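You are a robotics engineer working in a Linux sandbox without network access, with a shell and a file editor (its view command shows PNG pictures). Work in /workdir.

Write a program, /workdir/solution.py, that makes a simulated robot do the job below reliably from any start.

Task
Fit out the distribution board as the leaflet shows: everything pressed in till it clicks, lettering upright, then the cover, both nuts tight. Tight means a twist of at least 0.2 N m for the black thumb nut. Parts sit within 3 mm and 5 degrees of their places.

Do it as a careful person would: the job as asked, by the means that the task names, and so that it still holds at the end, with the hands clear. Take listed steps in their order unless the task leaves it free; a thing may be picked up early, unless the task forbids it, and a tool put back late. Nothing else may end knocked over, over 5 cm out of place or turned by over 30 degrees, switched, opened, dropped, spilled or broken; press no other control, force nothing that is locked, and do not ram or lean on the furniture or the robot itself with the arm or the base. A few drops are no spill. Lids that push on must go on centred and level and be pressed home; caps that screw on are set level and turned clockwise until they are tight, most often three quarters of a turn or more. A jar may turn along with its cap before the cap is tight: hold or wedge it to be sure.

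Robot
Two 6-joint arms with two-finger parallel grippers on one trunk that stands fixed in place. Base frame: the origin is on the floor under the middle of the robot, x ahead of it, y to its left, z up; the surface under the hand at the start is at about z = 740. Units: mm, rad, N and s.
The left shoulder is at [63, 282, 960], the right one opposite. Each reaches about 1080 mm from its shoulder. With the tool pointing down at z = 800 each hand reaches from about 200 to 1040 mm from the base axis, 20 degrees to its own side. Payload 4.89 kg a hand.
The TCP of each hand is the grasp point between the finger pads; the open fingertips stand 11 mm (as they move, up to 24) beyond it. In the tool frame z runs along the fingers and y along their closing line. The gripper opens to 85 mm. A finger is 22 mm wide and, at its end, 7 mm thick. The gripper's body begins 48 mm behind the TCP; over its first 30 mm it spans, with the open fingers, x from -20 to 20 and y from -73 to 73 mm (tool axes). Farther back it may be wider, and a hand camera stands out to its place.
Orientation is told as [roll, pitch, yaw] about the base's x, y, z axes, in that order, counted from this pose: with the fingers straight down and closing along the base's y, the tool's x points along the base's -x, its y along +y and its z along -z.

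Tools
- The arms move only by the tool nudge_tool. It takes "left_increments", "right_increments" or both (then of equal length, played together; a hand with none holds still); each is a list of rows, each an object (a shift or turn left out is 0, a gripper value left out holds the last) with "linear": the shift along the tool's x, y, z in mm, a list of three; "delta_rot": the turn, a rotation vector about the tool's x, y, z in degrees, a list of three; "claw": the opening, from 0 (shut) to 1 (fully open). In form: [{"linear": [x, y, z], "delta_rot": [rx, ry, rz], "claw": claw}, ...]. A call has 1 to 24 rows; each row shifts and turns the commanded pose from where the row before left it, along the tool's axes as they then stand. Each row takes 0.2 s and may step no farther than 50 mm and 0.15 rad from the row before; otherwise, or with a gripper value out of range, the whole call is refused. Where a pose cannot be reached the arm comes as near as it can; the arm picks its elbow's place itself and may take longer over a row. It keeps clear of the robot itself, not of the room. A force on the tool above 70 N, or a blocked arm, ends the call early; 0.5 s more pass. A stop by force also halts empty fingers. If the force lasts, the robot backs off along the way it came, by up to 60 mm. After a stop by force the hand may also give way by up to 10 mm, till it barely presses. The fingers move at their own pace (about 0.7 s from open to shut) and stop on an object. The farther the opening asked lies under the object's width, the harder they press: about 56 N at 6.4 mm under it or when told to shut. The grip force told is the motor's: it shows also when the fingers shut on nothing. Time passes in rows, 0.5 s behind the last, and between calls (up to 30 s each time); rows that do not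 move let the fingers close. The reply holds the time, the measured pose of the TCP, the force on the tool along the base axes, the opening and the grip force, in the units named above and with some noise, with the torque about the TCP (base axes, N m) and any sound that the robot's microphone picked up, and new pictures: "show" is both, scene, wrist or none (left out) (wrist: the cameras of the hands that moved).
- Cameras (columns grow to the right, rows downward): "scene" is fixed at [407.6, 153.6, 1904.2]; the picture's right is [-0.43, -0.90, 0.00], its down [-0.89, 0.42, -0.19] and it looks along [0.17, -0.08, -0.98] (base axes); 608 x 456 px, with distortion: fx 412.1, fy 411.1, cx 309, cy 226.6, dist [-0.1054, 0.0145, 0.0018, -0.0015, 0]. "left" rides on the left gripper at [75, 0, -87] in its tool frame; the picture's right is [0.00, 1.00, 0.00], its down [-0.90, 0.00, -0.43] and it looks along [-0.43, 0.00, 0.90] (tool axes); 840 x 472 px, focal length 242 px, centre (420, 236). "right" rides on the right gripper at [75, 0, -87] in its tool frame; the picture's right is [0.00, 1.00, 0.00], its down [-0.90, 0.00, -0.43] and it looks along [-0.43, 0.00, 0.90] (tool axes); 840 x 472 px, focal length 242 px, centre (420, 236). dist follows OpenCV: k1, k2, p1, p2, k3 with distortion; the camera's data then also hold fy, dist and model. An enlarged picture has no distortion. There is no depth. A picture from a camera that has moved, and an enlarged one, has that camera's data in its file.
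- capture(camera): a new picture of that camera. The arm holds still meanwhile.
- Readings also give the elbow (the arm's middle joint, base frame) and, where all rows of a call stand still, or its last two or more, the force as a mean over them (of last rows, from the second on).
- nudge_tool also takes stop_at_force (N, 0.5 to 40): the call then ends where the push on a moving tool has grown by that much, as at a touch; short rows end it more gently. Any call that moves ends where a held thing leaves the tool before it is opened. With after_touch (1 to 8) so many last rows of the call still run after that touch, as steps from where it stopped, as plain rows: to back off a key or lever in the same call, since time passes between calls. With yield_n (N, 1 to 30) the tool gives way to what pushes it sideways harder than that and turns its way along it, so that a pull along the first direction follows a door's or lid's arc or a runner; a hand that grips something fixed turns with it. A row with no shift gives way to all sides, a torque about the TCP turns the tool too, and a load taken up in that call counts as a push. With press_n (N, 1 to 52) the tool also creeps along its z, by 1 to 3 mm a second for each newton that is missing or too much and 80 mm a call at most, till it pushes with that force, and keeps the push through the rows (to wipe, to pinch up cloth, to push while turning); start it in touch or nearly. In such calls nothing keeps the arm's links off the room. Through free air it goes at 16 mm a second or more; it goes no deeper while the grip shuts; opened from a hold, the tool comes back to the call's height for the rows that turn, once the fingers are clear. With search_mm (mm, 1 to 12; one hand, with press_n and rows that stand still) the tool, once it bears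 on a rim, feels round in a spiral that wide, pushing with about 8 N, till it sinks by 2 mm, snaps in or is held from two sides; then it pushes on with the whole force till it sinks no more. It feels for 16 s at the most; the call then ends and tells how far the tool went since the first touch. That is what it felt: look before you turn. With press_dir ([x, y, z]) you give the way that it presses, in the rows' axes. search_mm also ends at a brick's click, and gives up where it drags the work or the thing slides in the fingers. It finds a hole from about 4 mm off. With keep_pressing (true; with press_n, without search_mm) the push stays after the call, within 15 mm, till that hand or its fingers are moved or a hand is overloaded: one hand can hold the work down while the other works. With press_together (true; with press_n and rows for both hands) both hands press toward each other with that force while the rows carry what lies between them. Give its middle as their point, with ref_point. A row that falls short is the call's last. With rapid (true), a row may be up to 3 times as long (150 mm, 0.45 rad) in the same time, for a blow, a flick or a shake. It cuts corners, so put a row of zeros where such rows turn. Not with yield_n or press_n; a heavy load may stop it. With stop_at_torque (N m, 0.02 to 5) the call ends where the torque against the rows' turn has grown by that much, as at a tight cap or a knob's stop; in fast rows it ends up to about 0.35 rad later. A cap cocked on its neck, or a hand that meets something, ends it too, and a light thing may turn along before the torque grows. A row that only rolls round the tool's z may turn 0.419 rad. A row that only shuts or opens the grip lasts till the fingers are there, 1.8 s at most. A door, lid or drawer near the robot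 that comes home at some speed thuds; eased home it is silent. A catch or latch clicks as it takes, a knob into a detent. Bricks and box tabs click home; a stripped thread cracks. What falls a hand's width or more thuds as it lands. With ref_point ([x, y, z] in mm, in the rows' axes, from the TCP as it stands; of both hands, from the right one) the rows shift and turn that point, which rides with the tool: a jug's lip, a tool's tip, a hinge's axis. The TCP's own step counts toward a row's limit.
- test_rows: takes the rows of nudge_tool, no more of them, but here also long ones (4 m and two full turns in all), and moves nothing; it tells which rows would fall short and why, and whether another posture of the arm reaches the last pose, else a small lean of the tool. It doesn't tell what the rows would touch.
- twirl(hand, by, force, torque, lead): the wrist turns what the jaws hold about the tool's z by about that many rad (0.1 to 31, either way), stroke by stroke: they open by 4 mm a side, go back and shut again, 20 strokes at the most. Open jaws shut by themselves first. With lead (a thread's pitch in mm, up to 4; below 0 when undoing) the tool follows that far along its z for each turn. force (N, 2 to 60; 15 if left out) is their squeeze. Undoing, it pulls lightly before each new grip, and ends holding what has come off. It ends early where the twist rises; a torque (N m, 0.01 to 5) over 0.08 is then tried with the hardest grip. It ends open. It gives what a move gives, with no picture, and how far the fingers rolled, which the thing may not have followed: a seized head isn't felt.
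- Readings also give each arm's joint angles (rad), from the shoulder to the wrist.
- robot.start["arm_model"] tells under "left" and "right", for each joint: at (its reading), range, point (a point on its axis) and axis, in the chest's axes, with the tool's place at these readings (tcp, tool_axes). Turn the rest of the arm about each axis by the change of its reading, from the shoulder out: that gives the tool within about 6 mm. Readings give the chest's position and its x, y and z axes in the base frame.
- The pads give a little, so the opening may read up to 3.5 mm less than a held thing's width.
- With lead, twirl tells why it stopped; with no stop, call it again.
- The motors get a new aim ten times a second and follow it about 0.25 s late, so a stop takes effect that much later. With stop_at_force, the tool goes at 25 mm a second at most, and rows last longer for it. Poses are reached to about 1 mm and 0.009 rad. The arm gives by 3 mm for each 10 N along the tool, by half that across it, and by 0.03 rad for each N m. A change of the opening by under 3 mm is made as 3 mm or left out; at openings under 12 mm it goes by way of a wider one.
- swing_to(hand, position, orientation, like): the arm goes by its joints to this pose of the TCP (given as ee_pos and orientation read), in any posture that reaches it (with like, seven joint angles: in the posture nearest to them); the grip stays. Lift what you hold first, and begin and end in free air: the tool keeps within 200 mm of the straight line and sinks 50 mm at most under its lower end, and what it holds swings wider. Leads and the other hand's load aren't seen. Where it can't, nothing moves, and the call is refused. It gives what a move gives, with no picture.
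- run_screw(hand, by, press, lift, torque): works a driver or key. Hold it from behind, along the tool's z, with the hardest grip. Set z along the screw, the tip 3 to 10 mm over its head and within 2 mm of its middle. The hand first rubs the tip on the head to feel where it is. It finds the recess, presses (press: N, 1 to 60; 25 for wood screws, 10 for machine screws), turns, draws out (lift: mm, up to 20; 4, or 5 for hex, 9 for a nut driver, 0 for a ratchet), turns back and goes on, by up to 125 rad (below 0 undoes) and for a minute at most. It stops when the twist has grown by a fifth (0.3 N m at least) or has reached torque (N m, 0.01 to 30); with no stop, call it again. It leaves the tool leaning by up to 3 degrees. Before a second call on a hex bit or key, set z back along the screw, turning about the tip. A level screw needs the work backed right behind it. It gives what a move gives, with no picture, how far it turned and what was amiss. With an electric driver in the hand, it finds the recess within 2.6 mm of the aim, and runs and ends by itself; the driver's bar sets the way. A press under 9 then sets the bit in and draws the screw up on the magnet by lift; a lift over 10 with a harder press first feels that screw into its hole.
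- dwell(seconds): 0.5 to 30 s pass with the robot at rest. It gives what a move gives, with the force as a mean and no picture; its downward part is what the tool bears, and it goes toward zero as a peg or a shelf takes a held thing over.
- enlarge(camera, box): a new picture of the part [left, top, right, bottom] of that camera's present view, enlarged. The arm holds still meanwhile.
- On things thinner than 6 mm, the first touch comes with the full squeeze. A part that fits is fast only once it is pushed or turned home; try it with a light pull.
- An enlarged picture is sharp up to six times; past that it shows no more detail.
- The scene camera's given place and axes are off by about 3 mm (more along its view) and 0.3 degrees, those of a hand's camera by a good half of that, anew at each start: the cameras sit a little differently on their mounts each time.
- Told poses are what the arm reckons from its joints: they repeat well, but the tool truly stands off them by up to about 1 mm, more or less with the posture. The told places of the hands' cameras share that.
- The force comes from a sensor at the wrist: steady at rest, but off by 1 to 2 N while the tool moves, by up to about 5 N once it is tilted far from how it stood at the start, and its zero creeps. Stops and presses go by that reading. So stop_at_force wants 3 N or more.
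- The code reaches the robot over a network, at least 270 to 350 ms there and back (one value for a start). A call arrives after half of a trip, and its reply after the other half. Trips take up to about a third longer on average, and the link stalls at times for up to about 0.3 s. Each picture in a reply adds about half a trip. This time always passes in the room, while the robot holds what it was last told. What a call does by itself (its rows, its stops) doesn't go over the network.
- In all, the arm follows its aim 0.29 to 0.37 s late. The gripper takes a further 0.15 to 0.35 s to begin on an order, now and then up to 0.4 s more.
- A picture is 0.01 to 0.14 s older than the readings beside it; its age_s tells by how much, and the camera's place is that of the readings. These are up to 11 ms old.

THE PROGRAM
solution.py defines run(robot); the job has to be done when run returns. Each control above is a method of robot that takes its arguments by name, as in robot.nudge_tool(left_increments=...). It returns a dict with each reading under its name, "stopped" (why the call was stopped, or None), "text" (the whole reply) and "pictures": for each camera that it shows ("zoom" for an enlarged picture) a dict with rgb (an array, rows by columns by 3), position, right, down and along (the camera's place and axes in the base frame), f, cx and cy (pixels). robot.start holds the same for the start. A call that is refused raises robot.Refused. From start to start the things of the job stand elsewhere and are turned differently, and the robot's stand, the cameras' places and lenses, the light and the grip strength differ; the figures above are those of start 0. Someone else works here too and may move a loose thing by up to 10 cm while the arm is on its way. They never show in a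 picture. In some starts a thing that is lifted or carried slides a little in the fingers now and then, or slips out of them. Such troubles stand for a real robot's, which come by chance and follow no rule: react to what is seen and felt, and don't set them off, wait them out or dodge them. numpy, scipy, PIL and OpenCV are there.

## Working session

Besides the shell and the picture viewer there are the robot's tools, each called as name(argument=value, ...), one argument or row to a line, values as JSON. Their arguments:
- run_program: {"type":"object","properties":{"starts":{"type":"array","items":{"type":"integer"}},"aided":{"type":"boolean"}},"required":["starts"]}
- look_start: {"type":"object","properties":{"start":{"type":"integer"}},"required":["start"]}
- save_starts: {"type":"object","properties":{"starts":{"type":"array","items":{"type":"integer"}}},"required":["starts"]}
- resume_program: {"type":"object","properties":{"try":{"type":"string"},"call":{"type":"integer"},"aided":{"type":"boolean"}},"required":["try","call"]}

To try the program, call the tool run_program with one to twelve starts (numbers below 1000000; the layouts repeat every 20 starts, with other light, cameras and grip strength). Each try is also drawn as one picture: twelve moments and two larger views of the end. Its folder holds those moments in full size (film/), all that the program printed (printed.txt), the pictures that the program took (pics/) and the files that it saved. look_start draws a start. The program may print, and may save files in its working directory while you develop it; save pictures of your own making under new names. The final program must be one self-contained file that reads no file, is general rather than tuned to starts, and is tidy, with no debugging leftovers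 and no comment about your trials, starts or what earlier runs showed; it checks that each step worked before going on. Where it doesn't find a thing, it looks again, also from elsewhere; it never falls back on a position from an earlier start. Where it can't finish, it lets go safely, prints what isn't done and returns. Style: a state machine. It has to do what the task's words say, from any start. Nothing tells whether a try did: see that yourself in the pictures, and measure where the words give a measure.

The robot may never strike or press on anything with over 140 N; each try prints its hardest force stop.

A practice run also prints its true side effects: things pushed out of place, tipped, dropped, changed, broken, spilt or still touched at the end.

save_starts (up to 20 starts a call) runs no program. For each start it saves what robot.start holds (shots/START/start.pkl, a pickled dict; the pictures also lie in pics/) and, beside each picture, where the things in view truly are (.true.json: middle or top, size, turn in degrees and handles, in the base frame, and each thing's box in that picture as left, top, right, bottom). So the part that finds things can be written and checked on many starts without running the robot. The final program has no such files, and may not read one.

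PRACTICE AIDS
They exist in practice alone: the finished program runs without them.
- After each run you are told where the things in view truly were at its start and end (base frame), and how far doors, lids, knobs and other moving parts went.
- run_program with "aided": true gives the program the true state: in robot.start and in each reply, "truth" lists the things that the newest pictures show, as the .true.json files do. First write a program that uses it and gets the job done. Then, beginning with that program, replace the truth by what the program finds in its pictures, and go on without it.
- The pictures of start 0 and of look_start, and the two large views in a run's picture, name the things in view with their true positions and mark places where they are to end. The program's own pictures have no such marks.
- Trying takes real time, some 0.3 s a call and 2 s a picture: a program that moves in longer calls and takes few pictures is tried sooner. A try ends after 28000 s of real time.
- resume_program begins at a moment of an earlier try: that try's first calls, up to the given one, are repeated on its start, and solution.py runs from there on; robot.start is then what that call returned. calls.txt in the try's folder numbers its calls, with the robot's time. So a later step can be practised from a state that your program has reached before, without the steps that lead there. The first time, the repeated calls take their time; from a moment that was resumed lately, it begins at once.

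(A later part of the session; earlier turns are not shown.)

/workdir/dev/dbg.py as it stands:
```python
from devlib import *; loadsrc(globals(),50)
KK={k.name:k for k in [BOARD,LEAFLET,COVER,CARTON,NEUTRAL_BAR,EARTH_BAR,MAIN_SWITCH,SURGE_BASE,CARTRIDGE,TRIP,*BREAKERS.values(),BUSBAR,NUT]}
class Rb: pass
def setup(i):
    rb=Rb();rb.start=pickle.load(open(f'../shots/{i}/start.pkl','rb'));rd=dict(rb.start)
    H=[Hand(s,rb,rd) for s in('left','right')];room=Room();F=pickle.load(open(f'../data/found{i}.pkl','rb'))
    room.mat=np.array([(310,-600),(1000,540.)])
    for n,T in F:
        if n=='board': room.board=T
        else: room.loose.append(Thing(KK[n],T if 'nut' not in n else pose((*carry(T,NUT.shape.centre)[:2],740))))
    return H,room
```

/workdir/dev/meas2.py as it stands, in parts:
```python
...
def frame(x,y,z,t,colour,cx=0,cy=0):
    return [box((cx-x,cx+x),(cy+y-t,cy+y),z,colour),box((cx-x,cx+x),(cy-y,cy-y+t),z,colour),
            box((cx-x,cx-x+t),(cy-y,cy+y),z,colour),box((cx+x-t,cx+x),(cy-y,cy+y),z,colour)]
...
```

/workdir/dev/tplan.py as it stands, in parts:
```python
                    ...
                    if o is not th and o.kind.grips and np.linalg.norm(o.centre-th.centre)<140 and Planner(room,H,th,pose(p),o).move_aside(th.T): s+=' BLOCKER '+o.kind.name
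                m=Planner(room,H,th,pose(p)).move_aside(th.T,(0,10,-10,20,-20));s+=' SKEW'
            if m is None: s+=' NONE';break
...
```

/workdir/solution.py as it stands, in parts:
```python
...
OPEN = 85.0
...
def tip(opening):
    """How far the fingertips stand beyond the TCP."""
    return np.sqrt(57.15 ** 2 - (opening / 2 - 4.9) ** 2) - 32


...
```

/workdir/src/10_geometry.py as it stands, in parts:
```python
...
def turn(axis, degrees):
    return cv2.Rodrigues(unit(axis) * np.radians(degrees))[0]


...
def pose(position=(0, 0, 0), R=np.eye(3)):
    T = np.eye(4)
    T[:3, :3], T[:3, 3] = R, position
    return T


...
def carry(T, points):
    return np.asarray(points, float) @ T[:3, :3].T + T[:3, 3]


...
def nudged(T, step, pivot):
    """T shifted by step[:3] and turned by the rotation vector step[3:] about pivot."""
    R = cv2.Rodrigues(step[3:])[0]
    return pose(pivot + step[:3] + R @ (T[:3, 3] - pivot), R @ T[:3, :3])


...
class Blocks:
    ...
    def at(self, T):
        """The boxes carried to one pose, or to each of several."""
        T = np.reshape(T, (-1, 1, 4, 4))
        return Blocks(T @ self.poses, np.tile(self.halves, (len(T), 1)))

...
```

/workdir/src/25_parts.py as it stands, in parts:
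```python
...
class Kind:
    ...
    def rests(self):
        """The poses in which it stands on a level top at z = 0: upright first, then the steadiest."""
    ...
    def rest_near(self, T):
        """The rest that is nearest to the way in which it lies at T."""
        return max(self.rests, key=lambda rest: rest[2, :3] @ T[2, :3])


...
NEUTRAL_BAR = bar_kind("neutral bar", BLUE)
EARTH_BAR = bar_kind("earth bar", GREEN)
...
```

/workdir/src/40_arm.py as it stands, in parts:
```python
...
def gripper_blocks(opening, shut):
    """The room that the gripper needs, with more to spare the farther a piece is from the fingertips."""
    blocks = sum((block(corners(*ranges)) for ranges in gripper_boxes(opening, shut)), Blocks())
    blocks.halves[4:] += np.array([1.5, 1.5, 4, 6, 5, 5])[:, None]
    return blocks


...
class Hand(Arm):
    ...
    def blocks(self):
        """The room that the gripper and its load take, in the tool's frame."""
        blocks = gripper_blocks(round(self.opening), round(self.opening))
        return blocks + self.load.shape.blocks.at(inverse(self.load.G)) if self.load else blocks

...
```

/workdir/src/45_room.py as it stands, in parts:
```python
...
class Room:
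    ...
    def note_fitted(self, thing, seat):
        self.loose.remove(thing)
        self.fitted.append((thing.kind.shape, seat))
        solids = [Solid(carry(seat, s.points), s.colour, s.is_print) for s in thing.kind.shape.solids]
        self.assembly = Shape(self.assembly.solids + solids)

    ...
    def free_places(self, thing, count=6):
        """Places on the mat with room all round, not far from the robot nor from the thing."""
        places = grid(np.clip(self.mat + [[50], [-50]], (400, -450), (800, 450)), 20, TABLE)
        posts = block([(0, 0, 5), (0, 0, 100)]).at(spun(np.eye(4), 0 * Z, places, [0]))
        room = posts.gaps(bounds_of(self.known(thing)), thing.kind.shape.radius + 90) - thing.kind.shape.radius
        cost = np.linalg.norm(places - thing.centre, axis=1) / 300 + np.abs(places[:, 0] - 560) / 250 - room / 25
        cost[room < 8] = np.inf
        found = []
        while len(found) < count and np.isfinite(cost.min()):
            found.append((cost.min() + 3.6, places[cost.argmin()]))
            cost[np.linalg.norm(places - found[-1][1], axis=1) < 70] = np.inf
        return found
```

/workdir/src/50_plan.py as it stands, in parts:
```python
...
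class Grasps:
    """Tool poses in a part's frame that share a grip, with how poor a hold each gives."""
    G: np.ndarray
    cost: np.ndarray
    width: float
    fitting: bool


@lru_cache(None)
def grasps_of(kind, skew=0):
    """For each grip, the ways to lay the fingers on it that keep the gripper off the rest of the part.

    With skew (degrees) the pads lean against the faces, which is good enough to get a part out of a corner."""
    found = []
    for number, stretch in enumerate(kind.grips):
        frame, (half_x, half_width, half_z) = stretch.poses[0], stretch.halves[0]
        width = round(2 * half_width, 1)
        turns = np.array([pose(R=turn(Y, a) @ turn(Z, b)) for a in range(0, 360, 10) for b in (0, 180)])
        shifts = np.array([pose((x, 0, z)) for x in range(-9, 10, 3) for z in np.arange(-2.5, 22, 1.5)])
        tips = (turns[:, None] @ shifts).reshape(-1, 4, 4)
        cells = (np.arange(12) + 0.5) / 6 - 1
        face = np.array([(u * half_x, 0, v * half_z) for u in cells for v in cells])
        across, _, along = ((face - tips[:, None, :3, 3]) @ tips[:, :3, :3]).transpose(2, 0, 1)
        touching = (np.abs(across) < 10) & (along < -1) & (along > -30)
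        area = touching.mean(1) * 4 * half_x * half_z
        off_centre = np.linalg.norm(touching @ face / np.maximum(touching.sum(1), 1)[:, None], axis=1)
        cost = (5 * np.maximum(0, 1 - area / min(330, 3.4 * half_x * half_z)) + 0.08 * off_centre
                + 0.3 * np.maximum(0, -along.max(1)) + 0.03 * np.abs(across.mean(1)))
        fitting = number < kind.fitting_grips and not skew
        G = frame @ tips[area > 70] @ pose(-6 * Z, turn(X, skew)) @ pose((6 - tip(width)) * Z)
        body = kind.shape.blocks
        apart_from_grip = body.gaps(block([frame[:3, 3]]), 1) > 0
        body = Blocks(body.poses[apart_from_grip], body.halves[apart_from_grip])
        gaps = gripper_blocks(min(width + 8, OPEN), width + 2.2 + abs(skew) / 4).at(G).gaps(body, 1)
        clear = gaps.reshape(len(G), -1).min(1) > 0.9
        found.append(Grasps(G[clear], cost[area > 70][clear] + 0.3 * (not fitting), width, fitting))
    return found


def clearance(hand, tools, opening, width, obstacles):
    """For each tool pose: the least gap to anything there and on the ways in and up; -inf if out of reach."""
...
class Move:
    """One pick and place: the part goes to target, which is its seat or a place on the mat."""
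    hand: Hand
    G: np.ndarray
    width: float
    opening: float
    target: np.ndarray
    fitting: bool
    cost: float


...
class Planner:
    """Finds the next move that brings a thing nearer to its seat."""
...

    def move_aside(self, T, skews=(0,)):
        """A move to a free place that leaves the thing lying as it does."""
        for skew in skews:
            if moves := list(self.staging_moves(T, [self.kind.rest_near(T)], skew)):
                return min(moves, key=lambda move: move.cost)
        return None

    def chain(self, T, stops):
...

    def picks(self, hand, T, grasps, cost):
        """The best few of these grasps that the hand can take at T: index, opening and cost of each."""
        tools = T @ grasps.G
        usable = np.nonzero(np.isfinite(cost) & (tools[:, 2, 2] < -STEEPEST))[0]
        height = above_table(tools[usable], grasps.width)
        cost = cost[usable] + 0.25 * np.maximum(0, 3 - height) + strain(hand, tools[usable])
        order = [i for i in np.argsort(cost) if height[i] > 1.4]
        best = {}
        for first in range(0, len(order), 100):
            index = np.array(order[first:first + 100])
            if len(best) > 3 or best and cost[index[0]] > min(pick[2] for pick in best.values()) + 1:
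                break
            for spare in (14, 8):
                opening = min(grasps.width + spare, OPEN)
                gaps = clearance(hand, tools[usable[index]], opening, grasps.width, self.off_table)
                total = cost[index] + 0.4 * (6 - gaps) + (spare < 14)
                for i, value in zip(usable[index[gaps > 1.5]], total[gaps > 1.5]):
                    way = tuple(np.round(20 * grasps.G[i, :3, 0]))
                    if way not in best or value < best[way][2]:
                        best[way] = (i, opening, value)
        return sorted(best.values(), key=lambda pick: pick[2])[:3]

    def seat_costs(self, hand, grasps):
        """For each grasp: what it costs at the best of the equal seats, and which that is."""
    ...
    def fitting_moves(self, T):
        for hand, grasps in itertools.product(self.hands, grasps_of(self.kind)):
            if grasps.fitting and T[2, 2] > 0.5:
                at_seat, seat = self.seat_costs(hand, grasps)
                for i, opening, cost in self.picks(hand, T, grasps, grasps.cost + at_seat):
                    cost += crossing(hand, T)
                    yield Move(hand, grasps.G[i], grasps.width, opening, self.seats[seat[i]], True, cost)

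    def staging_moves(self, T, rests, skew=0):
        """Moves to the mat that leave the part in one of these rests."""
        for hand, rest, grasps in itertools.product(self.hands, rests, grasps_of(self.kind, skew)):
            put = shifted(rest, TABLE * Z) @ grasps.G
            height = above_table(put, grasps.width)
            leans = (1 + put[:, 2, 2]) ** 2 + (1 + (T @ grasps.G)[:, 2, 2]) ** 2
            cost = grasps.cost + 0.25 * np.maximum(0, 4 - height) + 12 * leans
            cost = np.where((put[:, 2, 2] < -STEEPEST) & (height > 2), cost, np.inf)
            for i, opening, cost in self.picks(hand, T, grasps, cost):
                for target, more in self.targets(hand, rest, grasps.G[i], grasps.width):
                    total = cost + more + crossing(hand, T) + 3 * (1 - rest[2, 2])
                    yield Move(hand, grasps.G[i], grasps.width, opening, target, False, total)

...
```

```bash
cd /workdir; python3 - <<'E'
s=open('src/50_plan.py').read()
s=s.replace('''def grasps_of(kind, skew=0):
    """For each grip, the ways to lay the fingers on it that keep the gripper off the rest of the part.

    With skew (degrees) the pads lean against the faces, which is good enough to get a part out of a corner."""
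''','''def grasps_of(kind):
    """For each grip, the ways to lay the fingers on it that keep the gripper off the rest of the part."""
''')
s=s.replace("number < kind.fitting_grips and not skew","number < kind.fitting_grips")
s=s.replace("tips[area > 70] @ pose(-6 * Z, turn(X, skew)) @ pose((6 - tip(width)) * Z)","tips[area > 70] @ pose(-tip(width) * Z)")
s=s.replace("width + 2.2 + abs(skew) / 4)","width + 2.2)")
s=s.replace('''    """One pick and place: the part goes to target, which is its seat or a place on the mat."""
''','''    """One pick and place: the part goes to target, which is its seat or a place on the mat.

    G is the tool's pose in the part's frame. The closing fingers turn the part on the mat by twist degrees."""
''')
s=s.replace('''    fitting: bool
    cost: float

''','''    fitting: bool
    cost: float
    twist: float = 0.0


def twisted(kind, T, degrees):
    return nudged(T, np.append(0 * Z, np.radians(degrees) * Z), carry(T, kind.shape.centre))

''')
s=s.replace('''    def move_aside(self, T, skews=(0,)):
        """A move to a free place that leaves the thing lying as it does."""
        for skew in skews:
            if moves := list(self.staging_moves(T, [self.kind.rest_near(T)], skew)):
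''','''    def move_aside(self, T, twists=(0,)):
        """A move to a free place that leaves the thing lying as it does."""
        for twist in twists:
            if moves := list(self.staging_moves(T, [self.kind.rest_near(T)], twist)):
''')
s=s.replace('''    def picks(self, hand, T, grasps, cost):
        """The best few of these grasps that the hand can take at T: index, opening and cost of each."""
        tools = T @ grasps.G
''','''    def picks(self, hand, T, grasps, cost, twist=0):
        """The best few of these grasps that the hand can take at T: index, opening and cost of each."""
        tools = twisted(self.kind, T, twist) @ grasps.G
''')
s=s.replace('''                opening = min(grasps.width + spare, OPEN)
                gaps = clearance(hand, tools[usable[index]], opening, grasps.width, self.off_table)
''','''                opening, some = min(grasps.width + spare + abs(twist) / 2, OPEN), tools[usable[index]]
                gaps = clearance(hand, some, opening, grasps.width, self.off_table)
                if twist:
                    to_part = gripper_blocks(opening, opening).at(some).gaps(self.kind.shape.blocks.at(T), 6)
                    gaps = np.minimum(gaps, to_part.reshape(len(some), -1).min(1))
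''')
s=s.replace("def staging_moves(self, T, rests, skew=0):","def staging_moves(self, T, rests, twist=0):").replace("grasps_of(self.kind, skew)","grasps_of(self.kind)")
s=s.replace('''            for i, opening, cost in self.picks(hand, T, grasps, cost):
                for target''','''            for i, opening, cost in self.picks(hand, T, grasps, cost, twist):
                for target''').replace("opening, target, False, total)","opening, target, False, total, twist)")
open('src/50_plan.py','w').write(s)
t=open('dev/tplan.py').read()
t=t.replace("(0,10,-10,20,-20))","(0,12,-12,24,-24,36,-36))").replace("s+=' SKEW'","s+=f' SKEW {m and m.twist}'")
open('dev/tplan.py','w').write(t)
E
cd dev; export OMP_NUM_THREADS=1 OPENBLAS_NUM_THREADS=1; python3 tplan.py 5 14 | grep SKEW; python3 - <<'E'
from dbg import *
H,room=setup(8)
th=[t for t in room.loose if t.kind is NEUTRAL_BAR][0];room.note_fitted(th,pose((-45,68,12)))
th=[t for t in room.loose if t.kind is EARTH_BAR][0]
P=Planner(room,H,th,pose((45,68,12)));print([(round(c,1),p[:2]) for c,p in P.places])
print([r[2,:3] for r in th.kind.rests])
for h in H: print(h.side,np.isfinite(P.seat_costs(h,grasps_of(th.kind)[0])[0]).sum())
for c,p in P.places[:3]:
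  for yaw in range(0,360,60):
    T=pose(p,turn(Z,yaw))@th.kind.rest_near(th.T)
    print(p,yaw,len(list(P.staging_moves(T,[th.kind.rests[0]]))),P.chain(pose(p,turn(Z,yaw)),0) is not None)
E
```

```text
  earth leakage trip [1024.  254.] SKEW 12 | l w44/64 t30>30 r[-82.   2.] c11.6 [751. 465.] | l w45/59 t50>40 r[-61.   3.] c4.0 [760. 430.] | l w45/59 t0>0 r[  3. 115.] c0.4 G[ 0.   0.  45.5] 1.6s
  earth bar          [1026.  282.] SKEW 12 | l w25/45 t30>30 r[-81. -26.] c11.3 [511.  81.] | l w70/84 t0>0 r[ 67. -83.] c15.4 [523. 102.] | l w70/84 t60>30 r[-45. -27.] c10.7 [520.  90.] | l w70/84 t0>0 r[-23.  22.] c2.9 G[ 0.  -0.   7.3] 3.0s
[(np.float64(2.0), array([780., 370.])), (np.float64(2.9), array([680., 370.])), (np.float64(3.0), array([520., 430.])), (np.float64(3.3), array([580., 390.])), (np.float64(3.6), array([ 400., -450.])), (np.float64(3.8), array([400., 190.]))]
[array([0., 0., 1.]), array([0., 1., 0.]), array([ 0., -1.,  0.]), array([-0.,  0., -1.]), array([1., 0., 0.]), array([-1.,  0.,  0.])]
left 98
right 98
[780. 370. 740.] 0 0 True
[780. 370. 740.] 60 0 True
[780. 370. 740.] 120 0 True
[780. 370. 740.] 180 0 True
[780. 370. 740.] 240 0 True
[780. 370. 740.] 300 0 True
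[680. 370. 740.] 0 1 True
[680. 370. 740.] 60 0 True
[680. 370. 740.] 120 0 True
[680. 370. 740.] 180 0 True
[680. 370. 740.] 240 0 True
[680. 370. 740.] 300 0 True
[520. 430. 740.] 0 0 True
[520. 430. 740.] 60 0 False
[520. 430. 740.] 120 0 True
[520. 430. 740.] 180 0 True
[520. 430. 740.] 240 0 False
[520. 430. 740.] 300 0 True
```

```bash
cd /workdir; python3 - <<'E'
s=open('src/50_plan.py').read()
s=s.replace("np.arange(-2.5, 22, 1.5)","[*np.arange(-3, 2, 0.8), *np.arange(2, 22, 1.5)]").replace("(along < -1)","(along < -0.5)").replace("area > 70","area > 65")
s=s.replace('''        shifts = np.array([pose((x, 0, z)) for x in range(-9, 10, 3) for z in [*np.arange(-3, 2, 0.8), *np.arange(2, 22, 1.5)]])
''','''        depths = [*np.arange(-3, 2, 0.8), *np.arange(2, 22, 1.5)]
        shifts = np.array([pose((x, 0, z)) for x in range(-9, 10, 3) for z in depths])
''')
open('src/50_plan.py','w').write(s)
s=open('src/45_room.py').read()
s=s.replace("count=6","count=10").replace("(400, -450), (800, 450)), 20","(380, -500), (800, 500)), 20").replace("axis=1) < 70]","axis=1) < 80]")
open('src/45_room.py','w').write(s)
E
cd dev; export OMP_NUM_THREADS=1 OPENBLAS_NUM_THREADS=1; time (python3 tplan.py 0 1 2 3 4 5 6 7 8 9 > a.txt 2>&1 & python3 tplan.py 10 11 12 13 14 15 16 17 18 19 > b.txt 2>&1; wait); cat a.txt b.txt > c.txt; grep -E "layout|NONE|SKEW|Error|\|.*\|.*\|.*\|" c.txt | grep -B1 -v layout | grep -v "^--" | cut -c1-330;  grep -v layout c.txt | awk -F'|' '{print NF-1}' | sort | uniq -c; grep -oE " t[0-9]+>[0-9]+" c.txt | sort | uniq -c | sort -rn | head -12;  grep -A6 "layout 8" c.txt
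```

```text
layout 5 [705. -39.]
  earth leakage trip [1024.  254.] SKEW 12 | l w44/64 t30>30 r[-82.  29.] c11.4 [554. 506.] | l w45/59 t50>40 r[-36.  10.] c3.3 [580. 480.] | l w45/59 t0>0 r[  9. 115.] c0.4 G[ 0.   0.  45.5] 2.8s
layout 14 [755.  12.]
  earth bar          [1026.  282.] SKEW 12 | l w25/45 t30>30 r[-81. -25.] c11.1 [511.  71.] | l w70/84 t0>0 r[68. -7.] c14.4 [509.  86.] | l w70/84 t50>40 r[ -3. -44.] c9.9 [520.  80.] | l w70/84 t0>0 r[-37.  22.] c2.9 G[ 0.  -0.   7.3] 4.2s
    165 1
     65 2
     49 3
      1 4
    310  t0>0
     57  t40>50
     35  t50>40
     20  t30>60
     11  t10>10
      5  t20>20
      3  t41>50
      3  t30>30
      2  t1>0
layout 8 [605.  10.]
  neutral bar        [806. 363.] | l w70/84 t50>40 r[-124.  -98.] c12.6 [500. 480.] | l w70/84 t0>0 r[-70.  20.] c2.5 G[ 0.  -0.   7.6] 3.4s
  earth bar          [712. 380.] | l w70/84 t50>40 r[ 51. -98.] c12.8 [500. 480.] | l w70/84 t0>0 r[-70.  26.] c2.5 G[ 0.  -0.   7.6] 4.1s
  surge base         [429.  48.] | l w18/32 t40>50 r[  9. 133.] c8.5 [380. 120.] | l w18/32 t0>0 r[10. 23.] c0.5 G[ 0. -0.  8.] 0.5s
  main switch        [703. 247.] | l w45/59 t50>40 r[31. -5.] c5.6 [740. 340.] | l w45/59 t0>0 r[ -5. 110.] c0.4 G[ 0.   0.  45.5] 0.8s
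  surge cartridge    [601. 301.] | l w45/59 t0>0 r[19. 87.] c13.4 [700. 342.] | l w45/59 t40>50 r[104.  13.] c8.0 [700. 320.] | l w45/59 t0>0 r[ 27. -67.] c2.4 G[ 3.   0.  23.4] 3.9s
  earth leakage trip [648. 486.] | l w45/59 t41>50 r[92. -2.] c3.6 [620. 480.] | l w45/59 t0>0 r[ -5. -65.] c0.3 G[ 0.   0.  45.5] 0.8s
real	2m42.005s
user	4m10.085s
sys	0m41.126s
```

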